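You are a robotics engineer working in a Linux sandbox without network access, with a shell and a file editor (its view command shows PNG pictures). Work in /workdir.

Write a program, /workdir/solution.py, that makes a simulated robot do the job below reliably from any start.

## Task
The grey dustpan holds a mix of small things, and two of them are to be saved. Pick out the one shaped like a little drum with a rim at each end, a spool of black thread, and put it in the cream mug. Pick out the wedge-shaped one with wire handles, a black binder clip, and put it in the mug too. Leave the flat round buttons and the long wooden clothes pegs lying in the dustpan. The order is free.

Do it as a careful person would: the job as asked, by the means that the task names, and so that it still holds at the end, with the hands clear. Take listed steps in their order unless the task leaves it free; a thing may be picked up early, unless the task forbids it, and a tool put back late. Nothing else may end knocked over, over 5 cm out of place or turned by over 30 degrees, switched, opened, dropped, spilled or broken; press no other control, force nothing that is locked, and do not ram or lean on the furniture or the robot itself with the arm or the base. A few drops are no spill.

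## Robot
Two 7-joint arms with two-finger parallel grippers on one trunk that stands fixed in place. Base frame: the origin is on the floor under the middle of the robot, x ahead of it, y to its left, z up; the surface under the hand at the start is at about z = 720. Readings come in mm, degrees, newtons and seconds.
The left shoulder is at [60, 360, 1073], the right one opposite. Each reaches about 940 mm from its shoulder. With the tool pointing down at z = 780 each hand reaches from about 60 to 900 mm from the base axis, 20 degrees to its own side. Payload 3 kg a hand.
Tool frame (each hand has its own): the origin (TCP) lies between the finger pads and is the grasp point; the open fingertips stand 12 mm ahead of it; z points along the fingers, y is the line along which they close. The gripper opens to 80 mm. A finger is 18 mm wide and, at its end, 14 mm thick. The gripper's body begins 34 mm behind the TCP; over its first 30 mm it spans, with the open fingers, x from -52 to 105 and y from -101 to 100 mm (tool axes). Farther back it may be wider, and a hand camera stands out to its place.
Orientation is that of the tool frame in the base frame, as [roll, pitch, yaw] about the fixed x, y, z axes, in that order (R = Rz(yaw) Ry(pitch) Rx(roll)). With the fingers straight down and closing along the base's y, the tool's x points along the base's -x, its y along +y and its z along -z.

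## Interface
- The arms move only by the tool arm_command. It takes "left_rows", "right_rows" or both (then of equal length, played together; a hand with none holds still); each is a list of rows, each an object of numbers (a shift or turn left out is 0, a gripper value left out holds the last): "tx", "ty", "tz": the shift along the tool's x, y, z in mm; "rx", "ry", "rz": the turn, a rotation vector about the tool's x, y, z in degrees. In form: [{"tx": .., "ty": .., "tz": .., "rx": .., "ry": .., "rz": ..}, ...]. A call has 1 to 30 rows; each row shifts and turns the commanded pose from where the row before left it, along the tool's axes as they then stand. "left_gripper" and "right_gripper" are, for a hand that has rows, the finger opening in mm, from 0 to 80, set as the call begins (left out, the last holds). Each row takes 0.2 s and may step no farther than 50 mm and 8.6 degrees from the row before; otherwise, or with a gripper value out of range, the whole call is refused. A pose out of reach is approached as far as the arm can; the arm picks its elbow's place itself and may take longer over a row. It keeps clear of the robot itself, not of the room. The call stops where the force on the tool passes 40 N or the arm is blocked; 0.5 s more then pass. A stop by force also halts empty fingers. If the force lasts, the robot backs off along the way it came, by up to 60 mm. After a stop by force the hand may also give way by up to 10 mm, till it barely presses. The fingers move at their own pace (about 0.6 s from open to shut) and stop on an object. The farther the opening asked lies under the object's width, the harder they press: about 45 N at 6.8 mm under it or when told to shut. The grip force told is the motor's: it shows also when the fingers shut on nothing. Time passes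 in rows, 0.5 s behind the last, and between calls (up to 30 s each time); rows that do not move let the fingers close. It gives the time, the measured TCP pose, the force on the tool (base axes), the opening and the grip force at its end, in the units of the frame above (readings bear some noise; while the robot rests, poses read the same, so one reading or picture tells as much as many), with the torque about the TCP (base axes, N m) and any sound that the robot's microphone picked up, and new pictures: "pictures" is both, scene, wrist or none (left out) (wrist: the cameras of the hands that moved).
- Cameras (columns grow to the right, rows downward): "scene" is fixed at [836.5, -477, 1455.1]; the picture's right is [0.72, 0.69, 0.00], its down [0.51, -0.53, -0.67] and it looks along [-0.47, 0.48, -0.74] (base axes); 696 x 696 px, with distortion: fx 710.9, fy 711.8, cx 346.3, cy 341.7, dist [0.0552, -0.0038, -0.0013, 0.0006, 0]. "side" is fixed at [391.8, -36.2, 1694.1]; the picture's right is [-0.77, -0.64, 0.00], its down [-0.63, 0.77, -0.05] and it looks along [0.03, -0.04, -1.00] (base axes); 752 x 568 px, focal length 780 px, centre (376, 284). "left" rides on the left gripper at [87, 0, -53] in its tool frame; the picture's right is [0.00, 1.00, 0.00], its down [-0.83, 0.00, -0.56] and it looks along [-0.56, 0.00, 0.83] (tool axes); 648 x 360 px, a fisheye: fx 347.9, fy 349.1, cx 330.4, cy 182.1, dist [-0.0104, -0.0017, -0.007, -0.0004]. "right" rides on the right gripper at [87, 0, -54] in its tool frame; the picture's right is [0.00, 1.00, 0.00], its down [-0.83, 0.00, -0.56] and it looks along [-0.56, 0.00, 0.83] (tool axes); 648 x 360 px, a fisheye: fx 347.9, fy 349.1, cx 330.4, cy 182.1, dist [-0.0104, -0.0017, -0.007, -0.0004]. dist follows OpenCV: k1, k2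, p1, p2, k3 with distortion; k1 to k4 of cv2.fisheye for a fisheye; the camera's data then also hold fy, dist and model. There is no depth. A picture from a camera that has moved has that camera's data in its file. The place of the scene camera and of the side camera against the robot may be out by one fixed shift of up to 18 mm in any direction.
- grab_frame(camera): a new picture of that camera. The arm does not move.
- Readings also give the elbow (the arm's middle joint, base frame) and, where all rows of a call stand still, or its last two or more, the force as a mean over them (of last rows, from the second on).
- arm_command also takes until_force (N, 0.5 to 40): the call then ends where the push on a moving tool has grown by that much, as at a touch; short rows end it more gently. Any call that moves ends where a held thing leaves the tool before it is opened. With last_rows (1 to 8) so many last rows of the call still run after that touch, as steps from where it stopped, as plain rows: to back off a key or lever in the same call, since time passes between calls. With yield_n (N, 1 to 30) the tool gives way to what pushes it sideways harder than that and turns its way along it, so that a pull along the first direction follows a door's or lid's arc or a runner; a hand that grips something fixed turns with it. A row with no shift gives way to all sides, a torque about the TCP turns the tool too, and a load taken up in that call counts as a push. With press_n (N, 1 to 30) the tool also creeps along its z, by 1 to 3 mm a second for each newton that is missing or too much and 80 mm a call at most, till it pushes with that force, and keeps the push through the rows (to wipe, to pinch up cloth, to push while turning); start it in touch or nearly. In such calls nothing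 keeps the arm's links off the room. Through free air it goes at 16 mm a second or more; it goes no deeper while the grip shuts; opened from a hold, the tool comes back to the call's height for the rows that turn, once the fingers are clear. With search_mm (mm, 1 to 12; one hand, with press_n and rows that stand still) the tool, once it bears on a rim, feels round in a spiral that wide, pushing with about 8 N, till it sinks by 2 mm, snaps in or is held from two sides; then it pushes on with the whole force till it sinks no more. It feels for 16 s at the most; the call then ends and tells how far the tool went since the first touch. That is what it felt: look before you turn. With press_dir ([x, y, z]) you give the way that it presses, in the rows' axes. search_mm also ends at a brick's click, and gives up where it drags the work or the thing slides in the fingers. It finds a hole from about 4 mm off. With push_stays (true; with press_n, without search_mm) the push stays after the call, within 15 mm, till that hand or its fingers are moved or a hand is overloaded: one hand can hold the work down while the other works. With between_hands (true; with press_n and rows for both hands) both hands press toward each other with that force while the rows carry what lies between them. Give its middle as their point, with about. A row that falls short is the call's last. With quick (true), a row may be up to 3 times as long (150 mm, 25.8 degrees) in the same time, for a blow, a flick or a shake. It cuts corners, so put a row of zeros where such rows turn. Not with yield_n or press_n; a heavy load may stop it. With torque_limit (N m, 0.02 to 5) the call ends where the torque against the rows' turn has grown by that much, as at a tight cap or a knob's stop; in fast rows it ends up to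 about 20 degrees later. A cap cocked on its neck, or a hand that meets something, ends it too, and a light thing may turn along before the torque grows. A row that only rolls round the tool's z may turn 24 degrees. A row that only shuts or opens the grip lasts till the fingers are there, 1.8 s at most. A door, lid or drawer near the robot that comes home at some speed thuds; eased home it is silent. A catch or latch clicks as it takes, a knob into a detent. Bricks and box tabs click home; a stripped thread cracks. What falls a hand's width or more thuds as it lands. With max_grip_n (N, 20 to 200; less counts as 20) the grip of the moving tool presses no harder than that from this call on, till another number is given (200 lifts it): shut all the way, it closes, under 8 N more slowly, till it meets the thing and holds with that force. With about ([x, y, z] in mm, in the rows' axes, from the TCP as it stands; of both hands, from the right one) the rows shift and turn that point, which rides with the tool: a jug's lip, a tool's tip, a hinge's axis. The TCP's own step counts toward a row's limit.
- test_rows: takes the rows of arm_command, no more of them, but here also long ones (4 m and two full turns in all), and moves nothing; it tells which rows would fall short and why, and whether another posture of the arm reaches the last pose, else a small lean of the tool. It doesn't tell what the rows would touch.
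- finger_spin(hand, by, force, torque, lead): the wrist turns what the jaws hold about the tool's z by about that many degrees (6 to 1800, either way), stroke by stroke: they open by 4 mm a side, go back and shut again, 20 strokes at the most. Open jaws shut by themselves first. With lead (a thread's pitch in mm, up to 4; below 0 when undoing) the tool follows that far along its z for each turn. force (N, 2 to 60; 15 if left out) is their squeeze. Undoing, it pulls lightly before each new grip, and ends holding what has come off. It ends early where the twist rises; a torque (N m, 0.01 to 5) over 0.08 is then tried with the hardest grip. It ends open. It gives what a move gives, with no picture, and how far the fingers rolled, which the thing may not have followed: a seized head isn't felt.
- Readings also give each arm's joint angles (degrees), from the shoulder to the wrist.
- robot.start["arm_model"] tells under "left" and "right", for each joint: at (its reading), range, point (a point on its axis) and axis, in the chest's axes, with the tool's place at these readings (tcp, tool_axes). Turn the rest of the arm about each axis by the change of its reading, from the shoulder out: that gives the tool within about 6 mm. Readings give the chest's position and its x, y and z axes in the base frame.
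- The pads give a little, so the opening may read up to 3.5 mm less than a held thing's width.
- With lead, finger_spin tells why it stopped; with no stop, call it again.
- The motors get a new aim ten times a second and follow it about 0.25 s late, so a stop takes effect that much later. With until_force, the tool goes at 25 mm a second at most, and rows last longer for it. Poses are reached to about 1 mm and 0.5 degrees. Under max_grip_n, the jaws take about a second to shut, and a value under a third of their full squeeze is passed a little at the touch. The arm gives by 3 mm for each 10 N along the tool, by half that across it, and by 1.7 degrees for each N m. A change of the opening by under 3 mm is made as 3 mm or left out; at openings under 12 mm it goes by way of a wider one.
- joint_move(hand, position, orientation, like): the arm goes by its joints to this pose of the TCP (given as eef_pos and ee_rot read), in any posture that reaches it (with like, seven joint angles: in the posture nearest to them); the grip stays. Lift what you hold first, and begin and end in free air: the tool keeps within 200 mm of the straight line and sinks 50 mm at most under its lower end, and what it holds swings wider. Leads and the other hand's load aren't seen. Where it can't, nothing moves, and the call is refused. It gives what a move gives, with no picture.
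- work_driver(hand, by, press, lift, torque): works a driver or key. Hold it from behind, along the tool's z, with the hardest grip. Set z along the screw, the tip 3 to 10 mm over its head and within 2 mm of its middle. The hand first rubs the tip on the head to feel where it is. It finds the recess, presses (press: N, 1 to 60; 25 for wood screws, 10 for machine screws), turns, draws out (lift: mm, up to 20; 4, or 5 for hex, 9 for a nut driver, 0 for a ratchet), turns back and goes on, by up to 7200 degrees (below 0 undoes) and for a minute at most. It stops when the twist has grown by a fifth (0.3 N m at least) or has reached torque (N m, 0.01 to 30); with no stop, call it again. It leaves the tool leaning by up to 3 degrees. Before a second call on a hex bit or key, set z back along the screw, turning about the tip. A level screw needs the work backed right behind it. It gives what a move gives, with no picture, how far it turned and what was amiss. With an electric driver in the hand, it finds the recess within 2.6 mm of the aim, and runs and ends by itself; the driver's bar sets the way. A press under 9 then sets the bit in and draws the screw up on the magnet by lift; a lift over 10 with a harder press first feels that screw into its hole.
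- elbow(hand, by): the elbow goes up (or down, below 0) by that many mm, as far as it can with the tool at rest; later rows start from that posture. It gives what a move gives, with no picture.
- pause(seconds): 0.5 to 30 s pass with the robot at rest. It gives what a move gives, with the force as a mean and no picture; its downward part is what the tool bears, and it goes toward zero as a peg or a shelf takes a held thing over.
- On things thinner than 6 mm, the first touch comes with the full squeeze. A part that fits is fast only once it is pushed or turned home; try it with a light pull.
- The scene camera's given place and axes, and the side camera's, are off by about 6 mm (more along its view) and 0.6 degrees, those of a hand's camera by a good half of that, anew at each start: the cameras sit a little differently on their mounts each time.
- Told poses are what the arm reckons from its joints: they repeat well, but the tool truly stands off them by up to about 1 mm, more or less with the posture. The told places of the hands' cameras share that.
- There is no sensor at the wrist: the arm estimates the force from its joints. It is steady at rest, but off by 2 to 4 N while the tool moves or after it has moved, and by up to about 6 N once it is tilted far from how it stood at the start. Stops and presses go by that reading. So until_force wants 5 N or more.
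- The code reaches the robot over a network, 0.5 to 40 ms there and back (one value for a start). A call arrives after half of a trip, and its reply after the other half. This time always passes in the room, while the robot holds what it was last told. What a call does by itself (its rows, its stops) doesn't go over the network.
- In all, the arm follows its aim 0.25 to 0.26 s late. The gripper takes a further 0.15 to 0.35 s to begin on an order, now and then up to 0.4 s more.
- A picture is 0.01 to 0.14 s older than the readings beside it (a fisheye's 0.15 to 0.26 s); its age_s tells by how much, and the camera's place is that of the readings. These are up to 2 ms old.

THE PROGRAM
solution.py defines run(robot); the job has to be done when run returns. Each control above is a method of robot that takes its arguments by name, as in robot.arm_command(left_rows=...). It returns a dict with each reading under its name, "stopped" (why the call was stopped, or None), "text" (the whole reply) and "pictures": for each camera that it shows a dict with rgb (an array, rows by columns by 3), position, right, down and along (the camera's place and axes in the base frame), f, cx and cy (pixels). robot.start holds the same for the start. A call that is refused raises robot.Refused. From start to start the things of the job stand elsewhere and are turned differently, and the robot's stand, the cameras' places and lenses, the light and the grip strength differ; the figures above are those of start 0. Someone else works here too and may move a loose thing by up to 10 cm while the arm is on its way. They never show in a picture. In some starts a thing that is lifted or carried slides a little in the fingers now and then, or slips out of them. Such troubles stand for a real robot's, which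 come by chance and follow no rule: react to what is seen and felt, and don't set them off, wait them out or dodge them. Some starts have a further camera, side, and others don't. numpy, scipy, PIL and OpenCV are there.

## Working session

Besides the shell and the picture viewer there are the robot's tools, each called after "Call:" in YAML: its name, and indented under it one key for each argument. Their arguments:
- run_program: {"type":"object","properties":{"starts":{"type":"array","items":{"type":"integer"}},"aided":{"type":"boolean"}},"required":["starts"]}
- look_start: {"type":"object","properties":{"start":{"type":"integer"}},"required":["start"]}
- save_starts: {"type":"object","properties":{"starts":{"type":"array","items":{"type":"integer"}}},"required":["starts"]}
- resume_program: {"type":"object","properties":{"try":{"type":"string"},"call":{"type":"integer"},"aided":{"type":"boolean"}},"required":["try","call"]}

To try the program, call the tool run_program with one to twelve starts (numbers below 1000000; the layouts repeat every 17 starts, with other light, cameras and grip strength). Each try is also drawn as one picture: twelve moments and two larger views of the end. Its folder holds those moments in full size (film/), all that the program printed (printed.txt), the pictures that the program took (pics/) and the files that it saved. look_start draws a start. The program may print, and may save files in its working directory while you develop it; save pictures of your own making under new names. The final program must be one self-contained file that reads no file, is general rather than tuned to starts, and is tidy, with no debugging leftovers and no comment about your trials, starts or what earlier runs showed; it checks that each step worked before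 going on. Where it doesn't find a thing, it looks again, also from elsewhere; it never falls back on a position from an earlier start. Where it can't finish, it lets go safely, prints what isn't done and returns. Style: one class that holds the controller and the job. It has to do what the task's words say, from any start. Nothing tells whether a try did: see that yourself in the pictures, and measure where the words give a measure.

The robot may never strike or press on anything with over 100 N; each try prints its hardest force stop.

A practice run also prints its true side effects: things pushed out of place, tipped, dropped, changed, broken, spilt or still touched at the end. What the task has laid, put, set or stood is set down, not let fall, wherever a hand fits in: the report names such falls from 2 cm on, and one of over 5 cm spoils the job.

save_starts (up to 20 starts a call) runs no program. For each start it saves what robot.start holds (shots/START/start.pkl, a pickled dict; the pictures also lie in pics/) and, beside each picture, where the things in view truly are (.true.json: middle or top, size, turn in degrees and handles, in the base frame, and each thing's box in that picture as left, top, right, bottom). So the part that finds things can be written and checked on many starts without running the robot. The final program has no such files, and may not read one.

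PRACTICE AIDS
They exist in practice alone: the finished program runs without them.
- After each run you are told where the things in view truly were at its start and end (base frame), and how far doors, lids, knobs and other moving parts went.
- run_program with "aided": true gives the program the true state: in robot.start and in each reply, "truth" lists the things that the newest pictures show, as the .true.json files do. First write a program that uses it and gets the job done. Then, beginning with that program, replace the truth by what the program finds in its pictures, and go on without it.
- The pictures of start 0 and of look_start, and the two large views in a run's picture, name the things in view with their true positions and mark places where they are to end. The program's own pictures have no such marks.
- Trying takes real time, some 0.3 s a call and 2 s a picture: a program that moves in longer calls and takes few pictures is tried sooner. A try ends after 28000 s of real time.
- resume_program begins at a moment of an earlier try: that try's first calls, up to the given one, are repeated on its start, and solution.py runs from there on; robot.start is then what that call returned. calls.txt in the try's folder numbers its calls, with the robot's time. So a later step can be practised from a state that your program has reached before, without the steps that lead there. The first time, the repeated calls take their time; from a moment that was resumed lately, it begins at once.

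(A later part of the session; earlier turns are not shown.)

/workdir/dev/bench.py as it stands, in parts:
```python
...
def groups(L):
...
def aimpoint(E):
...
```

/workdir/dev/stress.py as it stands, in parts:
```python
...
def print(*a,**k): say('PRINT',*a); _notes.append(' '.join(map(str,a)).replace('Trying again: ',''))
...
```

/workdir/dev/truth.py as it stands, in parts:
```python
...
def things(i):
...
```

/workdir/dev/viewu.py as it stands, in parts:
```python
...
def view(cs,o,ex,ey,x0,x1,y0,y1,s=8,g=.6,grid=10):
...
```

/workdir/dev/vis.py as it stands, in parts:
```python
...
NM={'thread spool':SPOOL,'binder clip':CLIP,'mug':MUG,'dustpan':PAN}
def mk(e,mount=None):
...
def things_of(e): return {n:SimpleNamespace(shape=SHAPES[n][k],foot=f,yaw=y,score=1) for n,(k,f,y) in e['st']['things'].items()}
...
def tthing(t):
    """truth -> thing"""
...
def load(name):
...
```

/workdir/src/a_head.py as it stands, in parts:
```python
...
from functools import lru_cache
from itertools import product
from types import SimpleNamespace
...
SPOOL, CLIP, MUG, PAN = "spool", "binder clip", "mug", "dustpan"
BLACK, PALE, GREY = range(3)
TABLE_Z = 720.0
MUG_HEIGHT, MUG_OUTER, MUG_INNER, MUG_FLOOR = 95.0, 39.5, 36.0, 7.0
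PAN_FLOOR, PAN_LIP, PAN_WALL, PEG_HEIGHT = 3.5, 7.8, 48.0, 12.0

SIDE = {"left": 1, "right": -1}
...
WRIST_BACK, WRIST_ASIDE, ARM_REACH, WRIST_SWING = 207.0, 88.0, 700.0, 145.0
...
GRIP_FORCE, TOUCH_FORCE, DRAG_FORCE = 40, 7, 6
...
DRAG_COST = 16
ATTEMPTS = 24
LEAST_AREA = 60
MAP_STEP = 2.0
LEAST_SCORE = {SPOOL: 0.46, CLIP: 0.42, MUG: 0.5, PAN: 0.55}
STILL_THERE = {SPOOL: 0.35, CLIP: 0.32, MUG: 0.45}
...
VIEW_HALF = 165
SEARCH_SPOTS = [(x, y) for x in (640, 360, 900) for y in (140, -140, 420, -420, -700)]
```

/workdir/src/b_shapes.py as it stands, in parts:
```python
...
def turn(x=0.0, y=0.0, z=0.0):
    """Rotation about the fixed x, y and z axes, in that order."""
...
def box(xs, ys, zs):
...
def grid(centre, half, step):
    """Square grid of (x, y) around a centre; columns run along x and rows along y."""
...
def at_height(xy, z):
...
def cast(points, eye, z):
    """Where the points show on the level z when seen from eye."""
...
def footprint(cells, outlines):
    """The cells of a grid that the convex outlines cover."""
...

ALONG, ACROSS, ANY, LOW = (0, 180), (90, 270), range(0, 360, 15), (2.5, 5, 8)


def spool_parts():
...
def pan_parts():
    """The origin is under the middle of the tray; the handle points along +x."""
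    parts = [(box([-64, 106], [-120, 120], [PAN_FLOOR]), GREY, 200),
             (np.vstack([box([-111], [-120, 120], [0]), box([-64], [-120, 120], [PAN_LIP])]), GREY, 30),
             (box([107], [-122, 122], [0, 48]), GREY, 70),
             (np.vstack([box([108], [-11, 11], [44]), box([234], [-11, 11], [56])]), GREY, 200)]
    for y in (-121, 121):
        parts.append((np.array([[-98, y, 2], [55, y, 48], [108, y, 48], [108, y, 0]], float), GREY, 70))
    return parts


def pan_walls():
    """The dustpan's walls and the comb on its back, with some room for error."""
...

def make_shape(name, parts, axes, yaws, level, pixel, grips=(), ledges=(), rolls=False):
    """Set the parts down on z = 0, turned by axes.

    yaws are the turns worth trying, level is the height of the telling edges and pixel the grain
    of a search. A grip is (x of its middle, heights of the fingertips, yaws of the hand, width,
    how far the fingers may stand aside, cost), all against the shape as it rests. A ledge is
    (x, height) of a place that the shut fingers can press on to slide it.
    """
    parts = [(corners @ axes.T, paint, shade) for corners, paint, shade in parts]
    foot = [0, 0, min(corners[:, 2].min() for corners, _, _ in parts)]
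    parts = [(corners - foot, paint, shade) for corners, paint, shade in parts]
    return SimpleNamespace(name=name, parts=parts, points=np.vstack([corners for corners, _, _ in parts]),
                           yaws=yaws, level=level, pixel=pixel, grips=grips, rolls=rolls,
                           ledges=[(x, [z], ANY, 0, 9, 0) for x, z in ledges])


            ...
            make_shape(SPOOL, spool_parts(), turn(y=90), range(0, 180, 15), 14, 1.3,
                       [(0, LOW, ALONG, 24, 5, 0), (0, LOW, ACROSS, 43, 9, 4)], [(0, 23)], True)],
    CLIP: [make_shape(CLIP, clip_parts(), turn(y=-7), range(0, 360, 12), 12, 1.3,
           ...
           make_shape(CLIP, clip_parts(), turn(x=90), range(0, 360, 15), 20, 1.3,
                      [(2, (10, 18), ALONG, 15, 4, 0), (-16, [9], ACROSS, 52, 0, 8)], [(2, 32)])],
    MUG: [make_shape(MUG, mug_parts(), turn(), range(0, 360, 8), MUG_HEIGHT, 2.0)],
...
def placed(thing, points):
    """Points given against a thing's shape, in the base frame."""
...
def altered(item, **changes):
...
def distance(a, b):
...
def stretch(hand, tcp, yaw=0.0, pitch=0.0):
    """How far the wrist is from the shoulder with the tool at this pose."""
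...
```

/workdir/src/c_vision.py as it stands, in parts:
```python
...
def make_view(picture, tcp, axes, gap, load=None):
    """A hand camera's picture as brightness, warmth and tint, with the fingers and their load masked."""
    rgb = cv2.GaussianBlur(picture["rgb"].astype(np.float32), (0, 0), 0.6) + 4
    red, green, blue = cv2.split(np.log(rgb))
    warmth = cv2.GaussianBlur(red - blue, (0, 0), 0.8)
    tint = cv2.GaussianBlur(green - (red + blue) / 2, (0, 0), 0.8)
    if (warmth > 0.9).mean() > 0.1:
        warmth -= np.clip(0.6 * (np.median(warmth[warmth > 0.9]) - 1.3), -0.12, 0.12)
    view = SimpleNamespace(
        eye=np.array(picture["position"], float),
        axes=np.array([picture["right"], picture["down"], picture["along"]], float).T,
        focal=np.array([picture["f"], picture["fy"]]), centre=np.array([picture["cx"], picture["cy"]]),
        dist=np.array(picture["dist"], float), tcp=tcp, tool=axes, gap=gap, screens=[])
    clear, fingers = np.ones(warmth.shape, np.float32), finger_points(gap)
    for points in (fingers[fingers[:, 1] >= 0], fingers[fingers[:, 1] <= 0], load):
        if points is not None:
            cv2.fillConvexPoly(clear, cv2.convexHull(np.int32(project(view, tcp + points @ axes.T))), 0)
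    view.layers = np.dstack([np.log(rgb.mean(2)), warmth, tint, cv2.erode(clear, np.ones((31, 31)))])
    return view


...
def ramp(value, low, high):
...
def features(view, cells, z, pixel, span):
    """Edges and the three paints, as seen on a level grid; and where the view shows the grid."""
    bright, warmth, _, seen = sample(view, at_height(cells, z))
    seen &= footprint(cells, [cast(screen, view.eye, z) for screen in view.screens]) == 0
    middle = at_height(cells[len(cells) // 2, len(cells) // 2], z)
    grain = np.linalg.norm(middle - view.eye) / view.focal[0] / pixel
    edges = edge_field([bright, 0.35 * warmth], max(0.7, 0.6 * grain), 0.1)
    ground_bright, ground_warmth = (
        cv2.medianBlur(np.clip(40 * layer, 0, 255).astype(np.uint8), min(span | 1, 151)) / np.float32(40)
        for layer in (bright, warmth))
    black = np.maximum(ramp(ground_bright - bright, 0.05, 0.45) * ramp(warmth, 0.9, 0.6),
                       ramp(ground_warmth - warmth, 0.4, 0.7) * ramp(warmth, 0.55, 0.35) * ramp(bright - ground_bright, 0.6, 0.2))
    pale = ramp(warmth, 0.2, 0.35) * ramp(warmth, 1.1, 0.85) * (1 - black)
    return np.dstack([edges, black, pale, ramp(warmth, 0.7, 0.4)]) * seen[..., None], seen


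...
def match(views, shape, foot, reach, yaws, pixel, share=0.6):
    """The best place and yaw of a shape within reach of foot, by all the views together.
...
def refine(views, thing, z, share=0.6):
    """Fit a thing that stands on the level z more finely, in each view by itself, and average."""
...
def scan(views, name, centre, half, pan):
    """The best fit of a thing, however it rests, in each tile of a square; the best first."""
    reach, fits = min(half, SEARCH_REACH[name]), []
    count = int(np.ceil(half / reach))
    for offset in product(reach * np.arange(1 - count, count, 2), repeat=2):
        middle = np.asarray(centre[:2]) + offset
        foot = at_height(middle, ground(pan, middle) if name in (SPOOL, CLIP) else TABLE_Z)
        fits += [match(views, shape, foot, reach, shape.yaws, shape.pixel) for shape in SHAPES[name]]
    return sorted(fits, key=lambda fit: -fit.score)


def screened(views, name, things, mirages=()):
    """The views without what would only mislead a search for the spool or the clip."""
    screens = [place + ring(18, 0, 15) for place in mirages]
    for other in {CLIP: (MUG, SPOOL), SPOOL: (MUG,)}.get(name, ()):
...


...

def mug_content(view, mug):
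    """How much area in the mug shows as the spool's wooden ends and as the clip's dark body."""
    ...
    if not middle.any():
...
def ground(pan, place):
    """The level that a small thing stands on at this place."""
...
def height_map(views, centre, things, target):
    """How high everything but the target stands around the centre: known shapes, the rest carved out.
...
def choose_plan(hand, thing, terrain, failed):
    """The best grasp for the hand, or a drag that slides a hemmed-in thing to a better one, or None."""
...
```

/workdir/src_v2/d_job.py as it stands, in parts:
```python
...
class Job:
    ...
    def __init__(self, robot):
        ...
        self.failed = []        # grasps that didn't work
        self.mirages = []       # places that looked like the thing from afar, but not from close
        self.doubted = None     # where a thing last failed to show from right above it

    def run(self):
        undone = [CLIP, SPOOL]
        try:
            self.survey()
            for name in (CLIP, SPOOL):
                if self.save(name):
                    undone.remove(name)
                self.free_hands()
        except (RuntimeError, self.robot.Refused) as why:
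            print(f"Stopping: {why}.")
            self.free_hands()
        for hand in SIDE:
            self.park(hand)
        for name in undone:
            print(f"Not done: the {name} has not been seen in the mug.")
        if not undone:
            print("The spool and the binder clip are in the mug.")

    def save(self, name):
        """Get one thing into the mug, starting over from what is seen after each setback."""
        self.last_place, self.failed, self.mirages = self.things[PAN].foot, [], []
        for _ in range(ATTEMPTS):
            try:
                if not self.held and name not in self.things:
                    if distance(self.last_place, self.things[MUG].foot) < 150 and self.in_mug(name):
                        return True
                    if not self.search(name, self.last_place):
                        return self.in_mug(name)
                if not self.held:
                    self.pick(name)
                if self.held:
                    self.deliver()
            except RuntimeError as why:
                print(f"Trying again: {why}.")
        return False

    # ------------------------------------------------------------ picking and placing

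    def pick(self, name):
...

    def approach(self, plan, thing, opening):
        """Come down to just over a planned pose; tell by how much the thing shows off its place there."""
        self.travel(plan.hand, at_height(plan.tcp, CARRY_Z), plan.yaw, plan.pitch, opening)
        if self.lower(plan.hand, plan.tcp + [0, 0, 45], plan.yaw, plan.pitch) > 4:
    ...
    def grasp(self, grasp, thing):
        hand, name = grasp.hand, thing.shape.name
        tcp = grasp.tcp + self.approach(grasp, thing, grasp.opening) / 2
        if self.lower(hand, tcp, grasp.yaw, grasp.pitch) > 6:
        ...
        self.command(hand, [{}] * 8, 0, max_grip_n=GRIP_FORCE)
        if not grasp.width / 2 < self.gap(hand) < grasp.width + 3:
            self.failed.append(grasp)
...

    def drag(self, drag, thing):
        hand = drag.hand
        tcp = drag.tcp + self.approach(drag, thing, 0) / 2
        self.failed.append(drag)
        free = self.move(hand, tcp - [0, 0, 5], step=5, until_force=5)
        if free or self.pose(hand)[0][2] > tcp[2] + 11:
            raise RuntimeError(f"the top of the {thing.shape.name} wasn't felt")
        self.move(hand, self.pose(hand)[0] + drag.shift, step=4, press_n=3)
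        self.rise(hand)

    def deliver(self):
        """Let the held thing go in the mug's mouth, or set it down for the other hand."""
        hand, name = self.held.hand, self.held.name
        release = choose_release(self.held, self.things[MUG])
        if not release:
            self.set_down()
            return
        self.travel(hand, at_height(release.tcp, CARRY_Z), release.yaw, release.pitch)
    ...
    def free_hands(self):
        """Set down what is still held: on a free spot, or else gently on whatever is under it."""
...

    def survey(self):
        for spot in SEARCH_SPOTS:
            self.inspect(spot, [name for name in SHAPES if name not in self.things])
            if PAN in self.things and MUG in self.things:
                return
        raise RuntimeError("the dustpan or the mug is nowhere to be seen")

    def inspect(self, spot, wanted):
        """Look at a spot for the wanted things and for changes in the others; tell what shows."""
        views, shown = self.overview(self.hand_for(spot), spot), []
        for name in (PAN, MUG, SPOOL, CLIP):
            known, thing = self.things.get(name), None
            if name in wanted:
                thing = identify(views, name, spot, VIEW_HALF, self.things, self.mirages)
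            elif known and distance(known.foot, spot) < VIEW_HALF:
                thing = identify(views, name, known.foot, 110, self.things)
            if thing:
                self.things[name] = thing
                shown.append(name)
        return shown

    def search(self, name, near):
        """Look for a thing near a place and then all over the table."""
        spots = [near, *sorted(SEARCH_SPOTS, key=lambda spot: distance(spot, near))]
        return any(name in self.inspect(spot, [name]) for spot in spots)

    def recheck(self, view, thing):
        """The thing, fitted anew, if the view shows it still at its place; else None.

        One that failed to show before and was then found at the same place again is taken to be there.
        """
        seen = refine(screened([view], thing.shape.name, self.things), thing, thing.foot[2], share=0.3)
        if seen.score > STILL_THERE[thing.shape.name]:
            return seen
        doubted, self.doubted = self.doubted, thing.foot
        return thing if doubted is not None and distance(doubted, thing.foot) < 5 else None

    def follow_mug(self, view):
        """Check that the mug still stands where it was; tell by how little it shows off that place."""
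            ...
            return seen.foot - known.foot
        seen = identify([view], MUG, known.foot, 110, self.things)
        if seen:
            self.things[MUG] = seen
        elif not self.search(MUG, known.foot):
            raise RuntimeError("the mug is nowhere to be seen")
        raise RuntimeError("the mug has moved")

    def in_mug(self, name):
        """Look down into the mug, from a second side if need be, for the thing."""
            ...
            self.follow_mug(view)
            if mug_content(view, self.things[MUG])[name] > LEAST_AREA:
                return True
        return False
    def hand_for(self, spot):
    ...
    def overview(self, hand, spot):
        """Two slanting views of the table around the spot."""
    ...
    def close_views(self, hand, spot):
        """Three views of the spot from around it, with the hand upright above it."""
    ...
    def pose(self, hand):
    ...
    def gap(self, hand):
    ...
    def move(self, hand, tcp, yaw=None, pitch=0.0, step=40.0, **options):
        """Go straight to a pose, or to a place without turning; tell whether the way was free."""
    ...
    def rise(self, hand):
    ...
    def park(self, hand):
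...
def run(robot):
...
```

```bash
cd /workdir && python3 - <<'P'
s=open('src/c_vision.py').read()
s=s.replace("gap=gap, screens=[])","gap=gap, screens=[], lips=[])")
s=s.replace('''    pale = ramp(warmth, 0.2, 0.35)''','''    lip = seen & (footprint(cells, [cast(lip, view.eye, z) for lip in view.lips]) > 0)
    if lip.any():
        black[lip] = ramp(np.abs(bright[lip] - np.median(bright[lip])), 0.07, 0.21)
    pale = ramp(warmth, 0.2, 0.35)''')
s=s.replace('''    """Edges and the three paints, as seen on a level grid; and where the view shows the grid."""''','''    """Edges and the three paints, as seen on a level grid; and where the view shows the grid.

    On the dustpan's dark lip, whatever differs from the lip counts as black.
    """''')
a=s.index("def screened"); b=s.index("def mug_content")
s=s[:a]+'''def screened(views, name, things):
    """The views without what would only mislead a search for the spool or the clip."""
    screens = [placed(things[other], things[other].shape.parts[0][0])
               for other in {CLIP: (MUG, SPOOL), SPOOL: (MUG,)}.get(name, ()) if other in things]
    lips = [placed(things[PAN], PAN_RAMP)] if name in (SPOOL, CLIP) and PAN in things else []
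    if name == CLIP and PAN in things:
        screens += [placed(things[PAN], wall) for wall in pan_walls()]
    return [altered(view, screens=screens, lips=lips) for view in views]


def likenesses(views, name, centre, half, things, slack=0.0):
    """What looks like the thing in the views within half of the centre; the best first."""
    pan, small, clear = things.get(PAN), name in (SPOOL, CLIP), screened(views, name, things)
    fits = [refine(clear, fit, ground(pan, fit.foot) if small else TABLE_Z)
            for fit in scan(clear, name, centre, half, pan)[:8 if small else 1]]
    passed = []
    for fit in sorted(fits, key=lambda fit: fit.shape.doubt - fit.score):
        if fit.score - fit.shape.doubt < LEAST_SCORE[name] - slack:
            return
        if all(distance(fit.foot, place) > 20 for place in passed):
            passed.append(fit.foot)
            if name != CLIP or not identify(views, SPOOL, fit.foot, 18, things):
                yield fit


def identify(*search):
    """The best of the likenesses, or None."""
    return next(likenesses(*search), None)


'''+s[b:]
s=s.replace("    return sorted(fits, key=lambda fit: -fit.score)","    return sorted(fits, key=lambda fit: fit.shape.doubt - fit.score)")
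open('src/c_vision.py','w').write(s)
s=open('src/b_shapes.py').read()
s=s.replace("(np.vstack([box([-111], [-120, 120], [0]), box([-64], [-120, 120], [PAN_LIP])]), GREY, 30),","(PAN_RAMP, GREY, 30),")
s=s.replace("range(0, 360, 15), (2.5, 5, 8)\n","range(0, 360, 15), (2.5, 5, 8)\nPAN_RAMP = np.vstack([box([-111], [-120, 120], [0]), box([-64], [-120, 120], [PAN_LIP])])\n")
s=s.replace("ledges=(), rolls=False):","ledges=(), rolls=False, doubt=0.0):").replace("rolls=rolls,","rolls=rolls, doubt=doubt,")
s=s.replace("[(2, 32)])],","[(2, 32)], doubt=0.07)],").replace("[(0, 23)], True)],","[(0, 23)], rolls=True)],")
s=s.replace("that the shut fingers can press on to slide it.","that the shut fingers can press on to slide it. A way of resting that\n    other things easily mimic has a doubt, which its score must make up for.")
open('src/b_shapes.py','w').write(s)
P
sed -i 's/CLIP: 0.42, MUG: 0.5/CLIP: 0.45, MUG: 0.5/' src/a_head.py
cd dev; grep -n 'DROP\|TRUTH' ../runs/011_start8/log.txt | cut -c1-120 | uniq -f2 | tail -5;  python3 ep.py 011_start8 1150 1260 | tail -24; echo; grep -n 'DROP\|TRUTH' ../runs/011_start5/log.txt | cut -c1-120 | uniq -f2 | tail -14; tr '\n' ';' < ../runs/011_start5/notes.txt | sed 's/binder //g; s/the //g' | cut -c1-1200
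```

```text
597:1351.0 TRUTH spool [540.0, 60.0, 745.0] yaw 90.0 tilt 0 [724.0, 767.0]
611:1385.6 DROP spool 1 pan [578. 149. 885.] 0
618:1399.2 TRUTH spool [570.0, 194.0, 738.0] yaw -127.0 tilt 90 [718.0, 757.0]
637:1449.0 TRUTH spool [552.0, 183.0, 738.0] yaw 54.0 tilt 90 [718.0, 758.0]
652:1489.5 DROP spool 2 corner [613.  11. 815.] 0
1159 clip views [146, 147, 148] half 25 -> clip0 [617 97 723] yaw 93 score 0.67
1159 choose_drag None
1159 choose_drag None
1159 !! there is no room for the fingers at the clip.
1172 clip views [149, 150] half 165 -> clip0 [616 97 723] yaw 93 score 0.61
1172 TRUTH clip [618, 82, 732] yaw -178 tilt 2 [723, 741]
1197 clip views [151, 152, 153] half 25 -> clip0 [617 97 723] yaw 93 score 0.67
1197 choose_drag None
1197 choose_drag None
1197 !! there is no room for the fingers at the clip.
1210 clip views [154, 155] half 165 -> clip0 [616 98. 723] yaw 93 score 0.62
1210 TRUTH clip [618, 82, 732] yaw -178 tilt 2 [723, 741]
1235 clip views [156, 157, 158] half 25 -> clip0 [617 97 723] yaw 93 score 0.67
1235 choose_drag None
1235 choose_drag None
1235 !! there is no room for the fingers at the clip.
1248 clip views [159, 160] half 165 -> clip0 [616 97 723] yaw 93 score 0.62
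1248 TRUTH clip [618, 82, 732] yaw -178 tilt 2 [723, 741]

268:661.2 TRUTH binder clip [683.0, 20.0, 748.0] yaw -87.0 tilt 97 [721.0, 776.0]
291:714.9 TRUTH binder clip [685.0, 20.0, 748.0] yaw -87.0 tilt 97 [721.0, 776.0]
313:768.3 TRUTH binder clip [685.0, 21.0, 748.0] yaw -87.0 tilt 97 [721.0, 776.0]
335:822.6 TRUTH binder clip [686.0, 21.0, 748.0] yaw -90.0 tilt 97 [721.0, 776.0]
524:1554.5 TRUTH spool [590.0, 60.0, 745.0] yaw 90.0 tilt 0 [724.0, 767.0]
538:1586.8 DROP spool 1 wall [661. 124. 815.] 0
546:1602.6 TRUTH spool [666.0, 123.0, 737.0] yaw 61.0 tilt 90 [717.0, 757.0]
585:1711.0 TRUTH spool [384.0, -3.0, 734.0] yaw 54.0 tilt 90 [716.0, 752.0]
616:1772.1 TRUTH spool [387.0, -3.0, 734.0] yaw 51.0 tilt 90 [716.0, 752.0]
679:1899.1 TRUTH spool [390.0, -3.0, 734.0] yaw 48.0 tilt 90 [715.0, 753.0]
697:1943.2 TRUTH spool [395.0, 5.0, 734.0] yaw 46.0 tilt 90 [718.0, 750.0]
1019:2736.7 TRUTH spool [389.0, 13.0, 734.0] yaw 47.0 tilt 90 [718.0, 750.0]
1073:2863.1 TRUTH spool [391.0, 15.0, 734.0] yaw 47.0 tilt 90 [716.0, 752.0]
1109:2962.9 TRUTH spool [392.0, 16.0, 734.0] yaw 47.0 tilt 90 [715.0, 753.0]
clip seems to have moved.;| table:;| wall:;clip isn't where it seemed to be.;clip slipped out of fingers.;clip seems to have moved.;clip isn't where it seemed to be.;clip isn't where it seemed to be.;clip isn't where it seemed to be.;clip isn't where it seemed to be.;clip isn't where it seemed to be.;| wall:;top of spool wasn't felt.;something is in way to spool.;spool seems to have moved.;top of spool wasn't felt.;top of spool wasn't felt.;top of spool wasn't felt.;spool seems to have moved.;top of spool wasn't felt.;top of spool wasn't felt.;top of spool wasn't felt.;top of spool wasn't felt.;top of spool wasn't felt.;top of spool wasn't felt.;top of spool wasn't felt.;top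 of spool wasn't felt.;top of spool wasn't felt.;top of spool wasn't felt.;top of spool wasn't felt.;top of spool wasn't felt.;top of spool wasn't felt.;top of spool wasn't felt.;top of spool wasn't felt.;top of spool wasn't felt.;spool seems to have moved.;top of spool wasn't felt.;top of spool wasn't felt.;something is in way to spool.;top of spool wasn't felt.;Not done: spool has not been seen in mug.
```

```bash
cd /workdir/dev; grep -c 'def likenesses' ../src/c_vision.py; python3 ep.py 011_start5 640 760 | cut -c1-135; echo; python3 ep.py 011_start5 1585 1715 | cut -c1-135; echo; python3 ep.py 011_start8 1485 1530 | cut -c1-135
```

```text
1
642 recheck 72 -> KEPT 0.02
645 right move [685 21. 782. ] None 0 err 6 0 gap 0 F [1, -1, 1] STOP
661 clip views [73, 74] half 165 -> clip1 [686 18 723] yaw 4 score 0.63
661 TRUTH clip [683, 20, 748] yaw -87 tilt 97 [721, 776]
680 right move [686 18 885. ] 111 0 err 3 0 gap 80 F [0, 1, -0] OFF
688 clip views [75, 76, 77] half 25 -> clip1 [687. 20 723] yaw 4 score 0.46
688 choose_drag {hand: right, tcp: [687, 20, 787], yaw: 3, pitch: 0, cost: 13, shift: [-18, 0, 0]}
688 choose_drag {hand: left, tcp: [687, 20, 787], yaw: 3, pitch: 0, cost: 13, shift: [-16, 6, 0]}
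696 recheck 78 -> clip1 [685. 20 723] yaw 5 score 0.66
699 right move [686. 20 782. ] None 0 err 5 0 gap 0 F [0, 1, 0] STOP
714 clip views [79, 80] half 165 -> clip1 [687 18 723] yaw 2 score 0.55
714 TRUTH clip [685, 20, 748] yaw -87 tilt 97 [721, 776]
740 clip views [81, 82, 83] half 25 -> clip1 [686 20 723] yaw 3 score 0.43
740 choose_drag {hand: right, tcp: [686, 20, 787], yaw: 47, pitch: 0, cost: 13, shift: [-18, 0, 0]}
740 choose_drag {hand: left, tcp: [686, 20, 787], yaw: 47, pitch: 0, cost: 13, shift: [-16, 6, 0]}
749 recheck 84 -> clip1 [691 21 723] yaw 1 score 0.70
752 right move [689 20 782. ] None 0 err 5 0 gap 0 F [1, -1, 0] STOP

1586 DROP spool 1 wall [661. 124. 815.] 0
1589 grip 50 49 0.1
1595 right move [ 430. -470. 1050.] 0 0 err 4 0 gap 49 F [1, -0, 1] OFF
1602 spool views [179, 180] half 165 -> spool1 [665 120 723] yaw 151 score 0.65
1602 TRUTH spool [666, 123, 737] yaw 61 tilt 90 [717, 757]
1620 spool views [181, 182, 183] half 25 -> spool1 [666 121 723] yaw 150 score 0.63
1620 choose_drag {hand: right, tcp: [666, 121, 763], yaw: 195, pitch: 0, cost: 1, shift: [-18, 0, 0]}
1620 choose_drag {hand: left, tcp: [666, 121, 763], yaw: -164, pitch: 0, cost: 1, shift: [-18, 0, 0]}
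1629 grip 0 0 17.0
1633 recheck 184 -> spool1 [667 121 723] yaw 150 score 0.45
1637 !! the top of the spool wasnt felt.
1652 spool views [185, 186] half 165 -> None
1663 spool views [187, 188] half 165 -> None
1674 spool views [189, 190] half 165 -> None
1687 spool views [191, 192] half 165 -> None
1702 spool views [193, 194] half 165 -> None
1711 spool views [195, 196] half 165 -> spool1 [383 -6 720. ] yaw 144 score 0.50
1711 TRUTH spool [384, -3, 734] yaw 54 tilt 90 [716, 752]

1489 DROP spool 2 corner [613. 11. 815.] 0
1492 grip 50 50 0.0
1505 spool views [190, 191] half 165 -> None
1516 spool views [192, 193] half 165 -> None
1529 spool views [194, 195] half 165 -> None
```

```bash
cd /workdir/dev; python3 - <<'P'
from vis import *
L=run('011_start8')
for i in range(186,200):
    t=L[i]['truth'].get('thread spool'); print(i,L[i]['tag'][:5],t and (t['centre'],t['yaw'],t['tilt']),end='; ')
P
python3 crop.py thread_spool 60 011_start8:190 011_start8:191 011_start8:192 011_start8:193 011_start8:194 011_start5:75:binder_clip 011_start5:76:binder_clip 011_start5:77:binder_clip 011_start5:197 011_start5:198
```

```text
186 close ([552.0, 183.0, 738.0], 54.0, 90); 187 close ([552.0, 183.0, 738.0], 54.0, 90); 188 close ([552.0, 183.0, 738.0], 54.0, 90); 189 appro ([552.0, 183.0, 738.0], 54.0, 90); 190 overv ([628.0, 22.0, 742.0], -175.0, 105); 191 overv ([628.0, 22.0, 742.0], -175.0, 105); 192 overv ([628.0, 22.0, 742.0], -175.0, 105); 193 overv ([628.0, 22.0, 742.0], -175.0, 105); 194 overv ([628.0, 22.0, 742.0], -175.0, 105); 195 overv ([628.0, 22.0, 742.0], -175.0, 105); 196 overv ([628.0, 22.0, 742.0], -175.0, 105); 197 overv ([628.0, 22.0, 742.0], -175.0, 105); 198 overv ([628.0, 22.0, 742.0], -175.0, 105); 199 overv ([628.0, 22.0, 742.0], -175.0, 105); 
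```

View /workdir/dev/m.png

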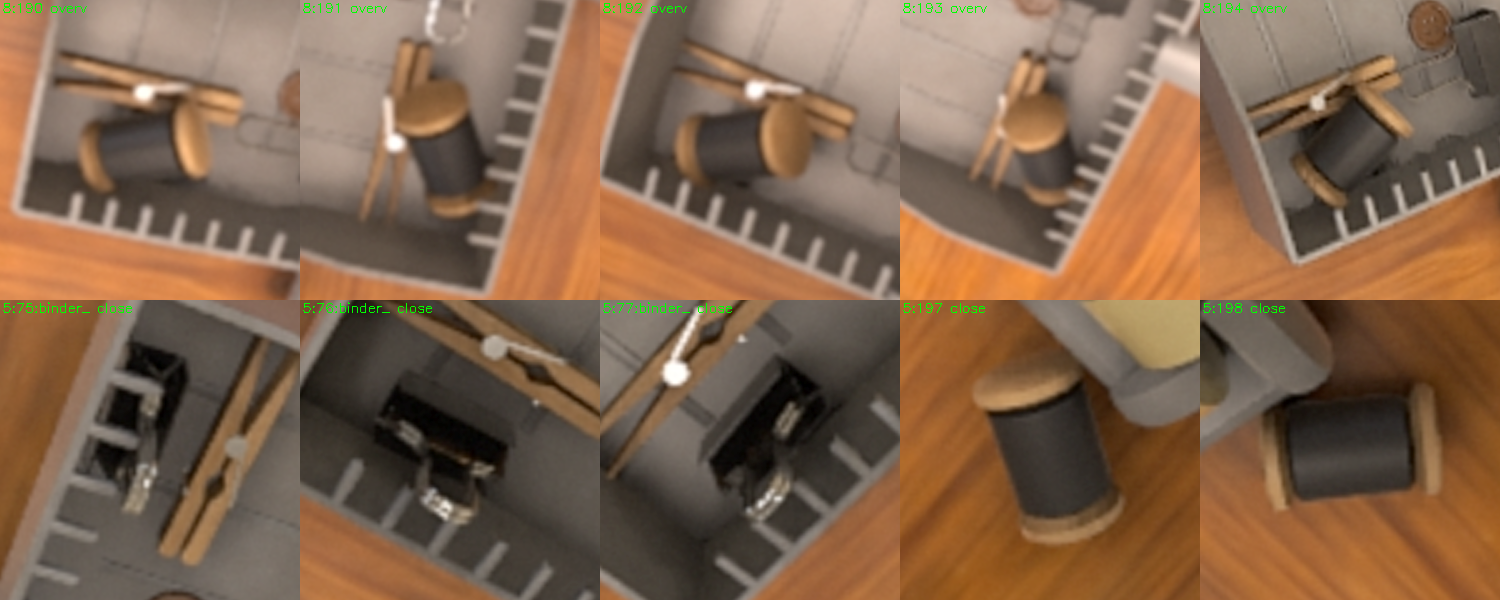

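```bash
cd /workdir && python3 - <<'P'
s=open('src/d_job.py').read()
a=s.index("        self.mirages = []       #"); b=s.index("    def approach(")
s=s[:a]+'''        self.doubted = None     # where a thing last failed to show from right above it
        self.slack = 0.0        # how far a likeness may fall short of the usual score
        self.content = {SPOOL: 0, CLIP: 0}  # what showed in the mug when a thing was last seen in it

    def run(self):
        undone = [CLIP, SPOOL]
        try:
            self.survey()
            for self.slack, name in product(SLACKS, (CLIP, SPOOL)):
                if name in undone and self.save(name):
                    undone.remove(name)
                self.free_hands()
        except (RuntimeError, self.robot.Refused) as why:
            print(f"Stopping: {why}.")
            self.free_hands()
        for hand in SIDE:
            self.park(hand)
        for name in undone:
            print(f"Not done: the {name} has not been seen in the mug.")
        if not undone:
            print("The spool and the binder clip are in the mug.")

    def save(self, name):
        """Get one thing into the mug, starting over from what is seen after each setback."""
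        self.last_place, self.failed = self.things[PAN].foot, []
        for _ in range(ATTEMPTS):
            try:
                if not self.held:
                    if distance(self.last_place, self.things[MUG].foot) < 150 and self.in_mug(name):
                        return True
                    thing, views = self.locate(name)
                    if not thing:
                        return self.in_mug(name)
                    if not self.pick(thing, views):
                        print(f"There is no room for the fingers at the {name}.")
                        self.things[name] = thing
                        return False
                if self.held:
                    self.deliver()
            except RuntimeError as why:
                print(f"Trying again: {why}.")
        return False

    # ------------------------------------------------------------ picking and placing

    def hands_for(self, thing):
        """Both hands, led by the one that is better placed to take the thing to the mug."""
        mouth = self.things[MUG].foot + [0, 0, MUG_HEIGHT]
        return sorted(SIDE, key=lambda hand: (stretch(hand, thing.foot) > ARM_REACH + 20,
                                              max(stretch(hand, thing.foot), stretch(hand, mouth))))

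    def pick(self, thing, views):
        """Take the thing, or slide it free if it is hemmed in; tell whether there was a way to either."""
        name, hands = thing.shape.name, self.hands_for(thing)
        self.last_place = thing.foot
        terrain = height_map(views, thing.foot, {**self.things, name: thing}, name)
        plans = [plan for hand in hands if (plan := choose_plan(hand, thing, terrain, self.failed))]
        if plans:
            plan = min(plans, key=lambda plan: plan.cost + 6 * hands.index(plan.hand))
            (self.grasp if plan.shift is None else self.drag)(plan, thing)
        return bool(plans)

'''+s[b:]
s=s.replace("def approach(self, plan, thing, opening):","def approach(self, plan, thing):").replace("plan.yaw, plan.pitch, opening)","plan.yaw, plan.pitch, plan.opening)")
s=s.replace("self.approach(grasp, thing, grasp.opening) / 2","self.approach(grasp, thing) / 2")
s=s.replace("        if not grasp.width / 2 < self.gap(hand) < grasp.width + 3:","        if not (SPOOL_CORE if name == SPOOL else grasp.width) - 5 < self.gap(hand) < grasp.width + 5:")
a=s.index("    def drag("); b=s.index("    def deliver(")
s=s[:a]+'''    def drag(self, drag, thing):
        """Press lightly on the thing and slide it, in short strokes, until the fingers come off it."""
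        hand = drag.hand
        tcp = drag.tcp + self.approach(drag, thing) / 2
        self.failed.append(drag)
        free = self.move(hand, tcp - [0, 0, 5], step=4, until_force=5)
        start, axes = self.pose(hand)
        if free or start[2] > tcp[2] + 11:
            raise RuntimeError(f"the top of the {thing.shape.name} wasn't felt")
        for share in np.linspace(0, 1, int(np.linalg.norm(drag.shift) / 21) + 2)[1:]:
            self.move(hand, at_height(start + share * drag.shift, self.pose(hand)[0][2]), step=4,
                      press_n=DRAG_FORCE, press_dir=[float(part) for part in -axes[2]])
            if self.pose(hand)[0][2] < start[2] - 4.5:
                break
        self.rise(hand)

'''+s[b:]
a=s.index("    def survey("); b=s.index("    def recheck(")
s=s[:a]+'''    def survey(self):
        """Find the dustpan and the mug, and with them what shows of the spool and the clip."""
        for spot in SEARCH_SPOTS:
            views = self.inspect(spot)
            for name in (PAN, MUG, SPOOL, CLIP):
                if name not in self.things and (thing := identify(views, name, spot, VIEW_HALF, self.things)):
                    self.things[name] = thing
            if PAN in self.things and MUG in self.things:
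                return
        raise RuntimeError("the dustpan or the mug is nowhere to be seen")

    def inspect(self, spot):
        """Take an overview of a spot, and follow the known things that have moved there."""
        views = self.overview(self.hand_for(spot), spot)
        for name, known in list(self.things.items()):
            if distance(known.foot, spot) < VIEW_HALF:
                self.things[name] = identify(views, name, known.foot, 110, self.things) or known
        return views

    def search(self, name, near, slack=0.0):
        """Whatever looks like the thing from afar: first near a place, then all over the table."""
        for spot in [near, *sorted(SEARCH_SPOTS, key=lambda spot: distance(spot, near))]:
            yield from likenesses(self.inspect(spot), name, spot, VIEW_HALF, self.things, slack)

    def locate(self, name):
        """The thing with close views of it, or (None, None). Each likeness is checked from close by."""
        known, checked = [self.things.pop(name)] if name in self.things else [], []
        for guess in chain(known, self.search(name, self.last_place, 0.04 + 2 * self.slack)):
            futile = sum(distance(plan.tcp, guess.foot) < 35 for plan in self.failed) >= FAILURES_AT_A_PLACE
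            if futile or sum(distance(place, guess.foot) < 15 for place in checked) >= 2:
                continue
            checked.append(guess.foot)
            views = self.close_views(self.hands_for(guess)[0], guess.foot)
            if thing := identify(views, name, guess.foot, 25, self.things, self.slack):
                return thing, views
        return None, None

'''+s[b:]
s=s.replace('''        seen = identify([view], MUG, known.foot, 110, self.things)
        if seen:
            self.things[MUG] = seen
        elif not self.search(MUG, known.foot):
            raise RuntimeError("the mug is nowhere to be seen")
        raise''','''        seen = identify([view], MUG, known.foot, 110, self.things) or next(self.search(MUG, known.foot), None)
        if not seen:
            raise RuntimeError("the mug is nowhere to be seen")
        self.things[MUG] = seen
        raise''')
s=s.replace('''            if mug_content(view, self.things[MUG])[name] > LEAST_AREA:
''','''            content = mug_content(view, self.things[MUG])
            if content[name] > self.content[name] + LEAST_AREA:
                self.content = content
''')
open('src/d_job.py','w').write(s)
s=open('src/a_head.py').read()
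s=s.replace("import product","import chain, product").replace("ATTEMPTS = 24","ATTEMPTS, FAILURES_AT_A_PLACE = 16, 5\nSLACKS = (0.0, 0.03, 0.06)")
s=s.replace("PAN_FLOOR, PAN_LIP,","SPOOL_CORE = 19.0\nPAN_FLOOR, PAN_LIP,")
open('src/a_head.py','w').write(s)
s=open('src/b_shapes.py').read()
s=s.replace("ledges=[(x, [z], ANY, 0, 9, 0) for x, z in ledges])","""ledges=[(x, [z], ALONG + ACROSS if rolls else ANY, 0, 0 if rolls else 9, 0)
                                   for x, z in ledges])""")
open('src/b_shapes.py','w').write(s)
P
cd dev; cat > t25.py <<'P'
from vis import *
L=load('011_start8')
for i in (190,192,194):
    V=[L[i]['v'],L[i+1]['v']]; th=things_of(L[i]); th.pop(CLIP,None); t=L[i]['truth']['thread spool']['centre']
    print([(round(f.score,2),f.foot.round(),round(f.yaw)) for f in likenesses(V,SPOOL,t,30,th,.3)])
    sh=make_shape(SPOOL, spool_parts(), turn(y=73), range(0,360,20),18,1.3); f=match(screened(V,SPOOL,th),sh,at_height(t,723.5),30,sh.yaws,1.3); f=refine(screened(V,SPOOL,th),f,723.5); print('  propped',f.score,f.foot,f.yaw)
P
python3 t25.py; OMP_NUM_THREADS=1 python3 cover.py 0 400 | grep -v 'g!$'
```

```text
[(np.float64(0.39), array([628.,  21., 724.]), 117), (np.float64(0.19), array([645., -13., 724.]), 0)]
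  propped 0.42140860918809586 [625.94  21.71 723.5 ] 119.98259152381263
[(np.float64(0.29), array([627.,  19., 724.]), 119), (np.float64(0.24), array([612.,  45., 724.]), 0)]
  propped 0.3685856799836504 [625.5   21.45 723.5 ] 119.48011107864312
[(np.float64(0.37), array([629.,  26., 724.]), 122)]
  propped 0.45182262361049647 [625.44  22.44 723.5 ] 121.91016755998135
corner {'d g': 53, 'g': 15, 'd! g': 3, 'g!': 6, 'd d d d': 1, 'NONE': 2, 'd g!': 1, 'd d g': 1}
lip {'g': 58, 'd g': 1}
mug {'g': 52, 'd g': 9, 'NONE': 4, 'd! d g': 1}
out {'d g': 8, 'g': 55}
pan {'g': 44, 'd g': 12, 'g!': 2}
wall {'d g': 43, 'g': 25, 'g!': 2, 'd! g!': 1, 'd! g': 1}
56 wall bind0 g! [79. 35.  4.] 159
69 pan spoo1 g! [85. 44.  4.] 260
80 corner bind0 g! [75. 97.  4.] 296
84 wall bind0 d! g! [97. 90.  4.] 329
91 corner bind0 g! [ 87. -92.   4.] 167
115 pan bind0 g! [ 23. -68.   4.] 46
156 corner bind0 d d d d [82. 88.  4.] 152
161 corner bind0 g! [80. 95.  4.] 222
224 wall bind1 g! [ 89. -61.   4.] 195
229 mug bind0 NONE [52. 45.  0.] 116
251 mug bind0 NONE [55. 59.  0.] 359
286 mug spoo1 NONE [55. 43.  0.] 12
287 corner bind1 g! [73. 95.  4.] 86
316 corner bind0 NONE [96. 91.  4.] 37
323 mug bind0 NONE [63. 48.  0.] 342
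324 corner bind0 d g! [83. 88.  4.] 166
327 corner bind1 g! [75. 98.  4.] 260
359 corner spoo1 g! [ 97. -98.   4.] 187
395 corner bind1 NONE [79. 96.  4.] 44
cpu [0.07 1.36 3.23]
```

```bash
cd /workdir/dev; cat > sev.py <<'P'
from vis import *
from bench import groups,aimpoint
from multiprocessing import Pool
cv2.setNumThreads(1)
def work(r):
    L=run(r); K={}; seen=set(); out=[]
    for e in L: K=K|e['truth']; e['known']=K
    for tag,i,E in groups(L):
        K=E[-1]['known']
        if tag not in('overview','close_views') or E[0]['st']['load'] is not None or 'thread spool' not in K or 'dustpan' not in K: continue
        for e in E: e['v']=mk(e,e['st']['mount'])
        c=aimpoint(E); T=K['thread spool']; half=165 if tag=='overview' else 55; th={NM[k]:tthing(K[k]) for k in('mug','dustpan') if k in K}
        inmug=MUG in th and distance(T['centre'],th[MUG].foot)<40
        inside=np.abs(np.array(T['centre'][:2])-c).max()<half-10 and 'thread spool' in E[-1]['truth'] and not inmug
        key=(tag,*np.round(c/150),*np.round(np.array(T['centre'][:2])/40)*inside)
        V=[e['v'] for e in E]
        if key not in seen:
            seen.add(key); F=list(likenesses(V,SPOOL,c,half,th,.4))
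            p=max([f.score for f in F if distance(f.foot,T['centre'])<12],default=0) if inside else None
            n=max([(f.score,*f.foot[:2].round()) for f in F if distance(f.foot,T['centre'])>40],default=None)
            out.append((f'{r[9:]}:{i}',tag[:4],p,n,T['tilt']))
        for e in E: del e['v']
    return out
if __name__=='__main__':
    with Pool(2) as p: R=sum(p.map(work,sys.argv[1:],1),[])
    for tag in('over','clos'):
        P=sorted((x[2],x[0],x[4]) for x in R if x[1]==tag and x[2] is not None); N=sorted(((x[3],x[0]) for x in R if x[1]==tag and x[3]),reverse=True)
        print(tag,len(P),len(N),'median',P[len(P)//2][0]); print(' P',' '.join('%s %.2f t%d'%(n,s,t) for s,n,t in P[:10])); print(' N',' '.join('%s %.2f (%d %d)'%(n,*s) for s,n in N[:8]))
P
OMP_NUM_THREADS=1 timeout 570 python3 sev.py 011_start16 011_start5 011_start8 011_start3 011_start6 008_start15 007_start4 007_start10
```

```text
over 48 121 median 0.698032139877454
 P 3:171 0.00 t14 3:177 0.00 t0 6:85 0.00 t79 6:87 0.00 t79 6:89 0.00 t79 6:91 0.00 t79 8:192 0.29 t105 8:190 0.39 t105 5:195 0.50 t90 6:13 0.58 t105
 N 5:20 0.39 (705 3) 16:141 0.37 (703 52) 6:19 0.35 (650 -6) 10:0 0.35 (707 261) 16:26 0.35 (703 50) 4:111 0.34 (659 263) 15:0 0.34 (701 153) 8:178 0.33 (656 207)
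clos 24 30 median 0.7161909739176432
 P 6:21 0.52 t90 6:15 0.55 t105 6:39 0.60 t90 6:33 0.61 t90 5:197 0.61 t90 16:131 0.63 t90 16:149 0.63 t90 16:143 0.63 t0 5:181 0.63 t90 16:137 0.63 t90
 N 16:72 0.27 (606 -115) 3:100 0.27 (649 -54) 5:39 0.27 (657 31) 4:20 0.27 (613 185) 10:12 0.26 (404 164) 15:4 0.26 (662 87) 3:4 0.26 (662 195) 5:45 0.26 (689 20)
```

```bash
cd /workdir/dev; python3 - <<'P'
from vis import *
for r,I in (('011_start6',(70,76,80,85,86,88,90)),('011_start3',(152,156,160,171,172,177,178))):
    L=run(r)
    for i in I:
        t=L[i]['truth'].get('thread spool'); print(i,L[i]['tag'][:5],t and (t['centre'],t['tilt']),end='; ')
    print()
P
grep -n 'DROP' ../runs/011_start6/log.txt ../runs/011_start3/log.txt | cut -c9-100 | grep spool; python3 crop.py thread_spool 70 011_start6:85 011_start6:86 011_start6:89 011_start3:171 011_start3:178
```

```text
70 close ([607.0, 201.0, 737.0], 90); 76 close ([607.0, 201.0, 737.0], 90); 80 overv ([607.0, 201.0, 737.0], 90); 85 overv ([562.0, 178.0, 946.0], 79); 86 overv ([583.0, 245.0, 945.0], 79); 88 overv ([621.0, 185.0, 945.0], 79); 90 overv ([603.0, 452.0, 945.0], 79); 
152 overv ([588.0, 117.0, 745.0], 0); 156 overv ([588.0, 117.0, 745.0], 0); 160 overv ([588.0, 117.0, 745.0], 0); 171 overv ([586.0, -150.0, 959.0], 14); 172 overv ([651.0, -196.0, 959.0], 14); 177 overv ([776.0, -123.0, 940.0], 0); 178 overv ([857.0, -248.0, 941.0], 0); 
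011_start6/log.txt:49:107.8 DROP spool 1 pan [508. 161. 885.] -25
011_start6/log.txt:71:164.6 DROP spool 2 corner [616.   1. 815.] 0
011_start6/log.txt:131:318.3 DROP spool 3 wall [607. 200. 815.] 0
011_start3/log.txt:547:1483.7 DROP spool 1 wall [649.  71. 815.] 0
```

View /workdir/dev/m.png

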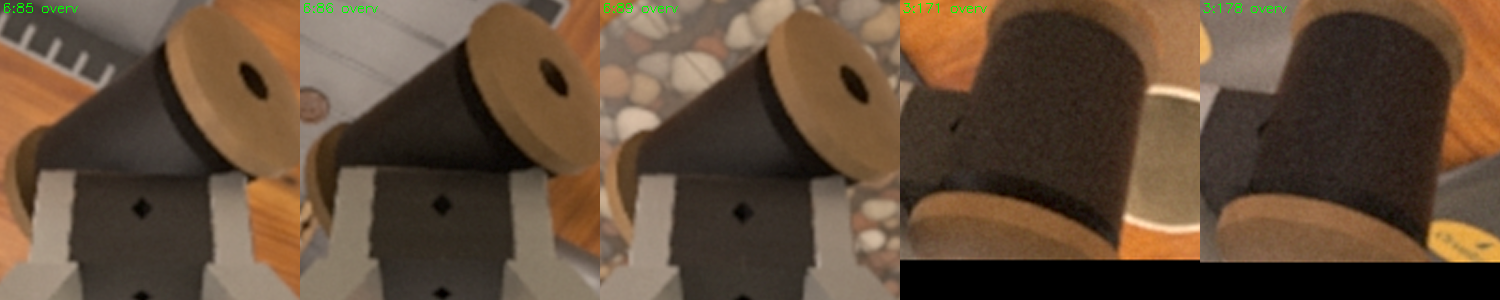

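```bash
cd /workdir/dev; grep -n 'views \[8[0-9]' ../runs/011_start6/log.txt | cut -c1-60 | head -8; awk '$1>455 && $1<520' ../runs/011_start6/log.txt | grep -v 'identify dustpan\|identify mug' | sed 's/binder //' | cut -c1-150 | head -40
```

```text
261:587.8   identify spool views [81, 82, 83] half 25 -> spo
272:607.2   identify dustpan views [85, 86] half 110 -> dust
273:607.2   identify spool views [85, 86] half 165 -> None (
276:616.9   identify dustpan views [87, 88] half 110 -> dust
277:616.9   identify spool views [87, 88] half 165 -> None (
280:628.0   identify spool views [89, 90] half 165 -> None (
457.7 left move [602.7 195.5 758.5] None 0.0 err 4.8 0.0 gap 0.0 F [-1.1, 0.6, 1.7] STOP 
461.2 left move [595.3 147.7 763.2] None 0.0 err 9.6 0.0 gap 0.0 F [-0.4, 0.5, 0.5]  OFF
463.8 left move [595.7 147.1 885. ] None 0.0 err 0.7 0.0 gap 0.0 F [-2.6, 0.5, 1.4]  
465.9 left move [567.5 179.7 967.4] 29 -14 err 0.4 0.2 gap 79.9 F [0.1, 0.2, 1.3]  
469.5 left move [585.2 240.6 967.4] -61 -14 err 1.0 0.1 gap 79.9 F [-1.8, 0.0, 1.8]  
469.5   identify spool views [61, 62] half 165 -> spool1 [606.2 200.9 723.5] yaw 8 score 0.64 (1.8s)
469.5 TRUTH spool [608.0, 201.0, 737.0] yaw 98.0 tilt 90 [718.0, 756.0]
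475.5 left move [606.2 200.9 885. ] -96 0.0 err 0.4 0.4 gap 79.9 F [-1.7, 1.0, 0.5]  
478.7 left move [606.2 200.9 885. ] -16 0.0 err 0.5 0.3 gap 79.9 F [-1.0, 0.4, 0.5]  
482.1 left move [606.2 200.9 885. ] 64 0.0 err 0.3 0.2 gap 79.9 F [-0.5, 0.3, 1.2]  
482.1   identify spool views [63, 64, 65] half 25 -> spool1 [606.9 201.1 723.5] yaw 8 score 0.60 (0.3s)
482.1   choose_drag {'hand': 'left', 'tcp': [602.7, 195.5, 763.5], 'yaw': -37.3, 'pitch': 0, 'cost': 5.7, 'shift': [-8.3, -47.3, 0.0]} (0.3s)
482.1   choose_drag {'hand': 'right', 'tcp': [602.7, 195.5, 763.5], 'yaw': 142.7, 'pitch': 0, 'cost': 5.8, 'shift': [-8.3, -47.3, 0.0]} (0.2s)
486.7 left move [602.7 195.5 885. ] -37 0 err 0.6 0.6 gap 0.0 F [-1.7, -0.8, 0.8]  
491.0 left move [602.7 195.5 808.5] -37 0 err 0.6 0.6 gap 0.0 F [-1.5, -0.1, 0.4]  
491.0   recheck view 66 spool1 [606.9 201.1 723.5] yaw 8 score 0.60 -> spool1 [606.5 201.6 723.5] yaw 7 score 0.55 
494.0 left move [602.5 195.8 758.5] None 0.0 err 4.3 0.0 gap 0.0 F [-0.9, -0.1, 1.1] STOP 
497.7 left move [594.3 148.6 762.8] None 0.0 err 14.1 0.0 gap 0.0 F [-1.3, -0.5, 0.9]  OFF
500.3 left move [593.8 147.6 885. ] None 0.0 err 1.4 0.0 gap 0.0 F [-0.9, 0.2, -0.5]  
503.6 left move [567.6 179.4 967.4] 29 -14 err 0.2 0.3 gap 79.5 F [-0.4, 0.3, 1.0]  
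507.2 left move [585.3 240.4 967.4] -61 -14 err 0.8 0.3 gap 79.5 F [-0.7, 0.3, 0.3]  
507.2   identify spool views [67, 68] half 165 -> spool1 [605.9 200.5 723.5] yaw 7 score 0.66 (1.5s)
507.2 TRUTH spool [607.0, 201.0, 737.0] yaw 97.0 tilt 90 [718.0, 756.0]
512.7 left move [605.9 200.5 885. ] -96 0.0 err 0.8 0.4 gap 79.5 F [-2.7, 1.1, 1.8]  
516.1 left move [605.9 200.5 885. ] -16 0.0 err 1.0 0.2 gap 79.5 F [-1.2, -0.7, 1.3]  
519.5 left move [605.9 200.5 885. ] 64 0.0 err 0.8 0.1 gap 79.5 F [-1.7, -0.4, 0.2]  
519.5   identify spool views [69, 70, 71] half 25 -> spool1 [606.5 200.7 723.5] yaw 7 score 0.59 (0.3s)
519.5   choose_drag {'hand': 'left', 'tcp': [606.5, 200.7, 763.5], 'yaw': -83.3, 'pitch': 0, 'cost': 10.9, 'shift': [-8.3, -47.3, 0.0]} (0.3s)
519.5   choose_drag {'hand': 'right', 'tcp': [617.5, 197.0, 765.4], 'yaw': 6.7, 'pitch': 15, 'cost': 10.3, 'shift': [-8.3, -47.3, 0.0]} (0.2s)
```

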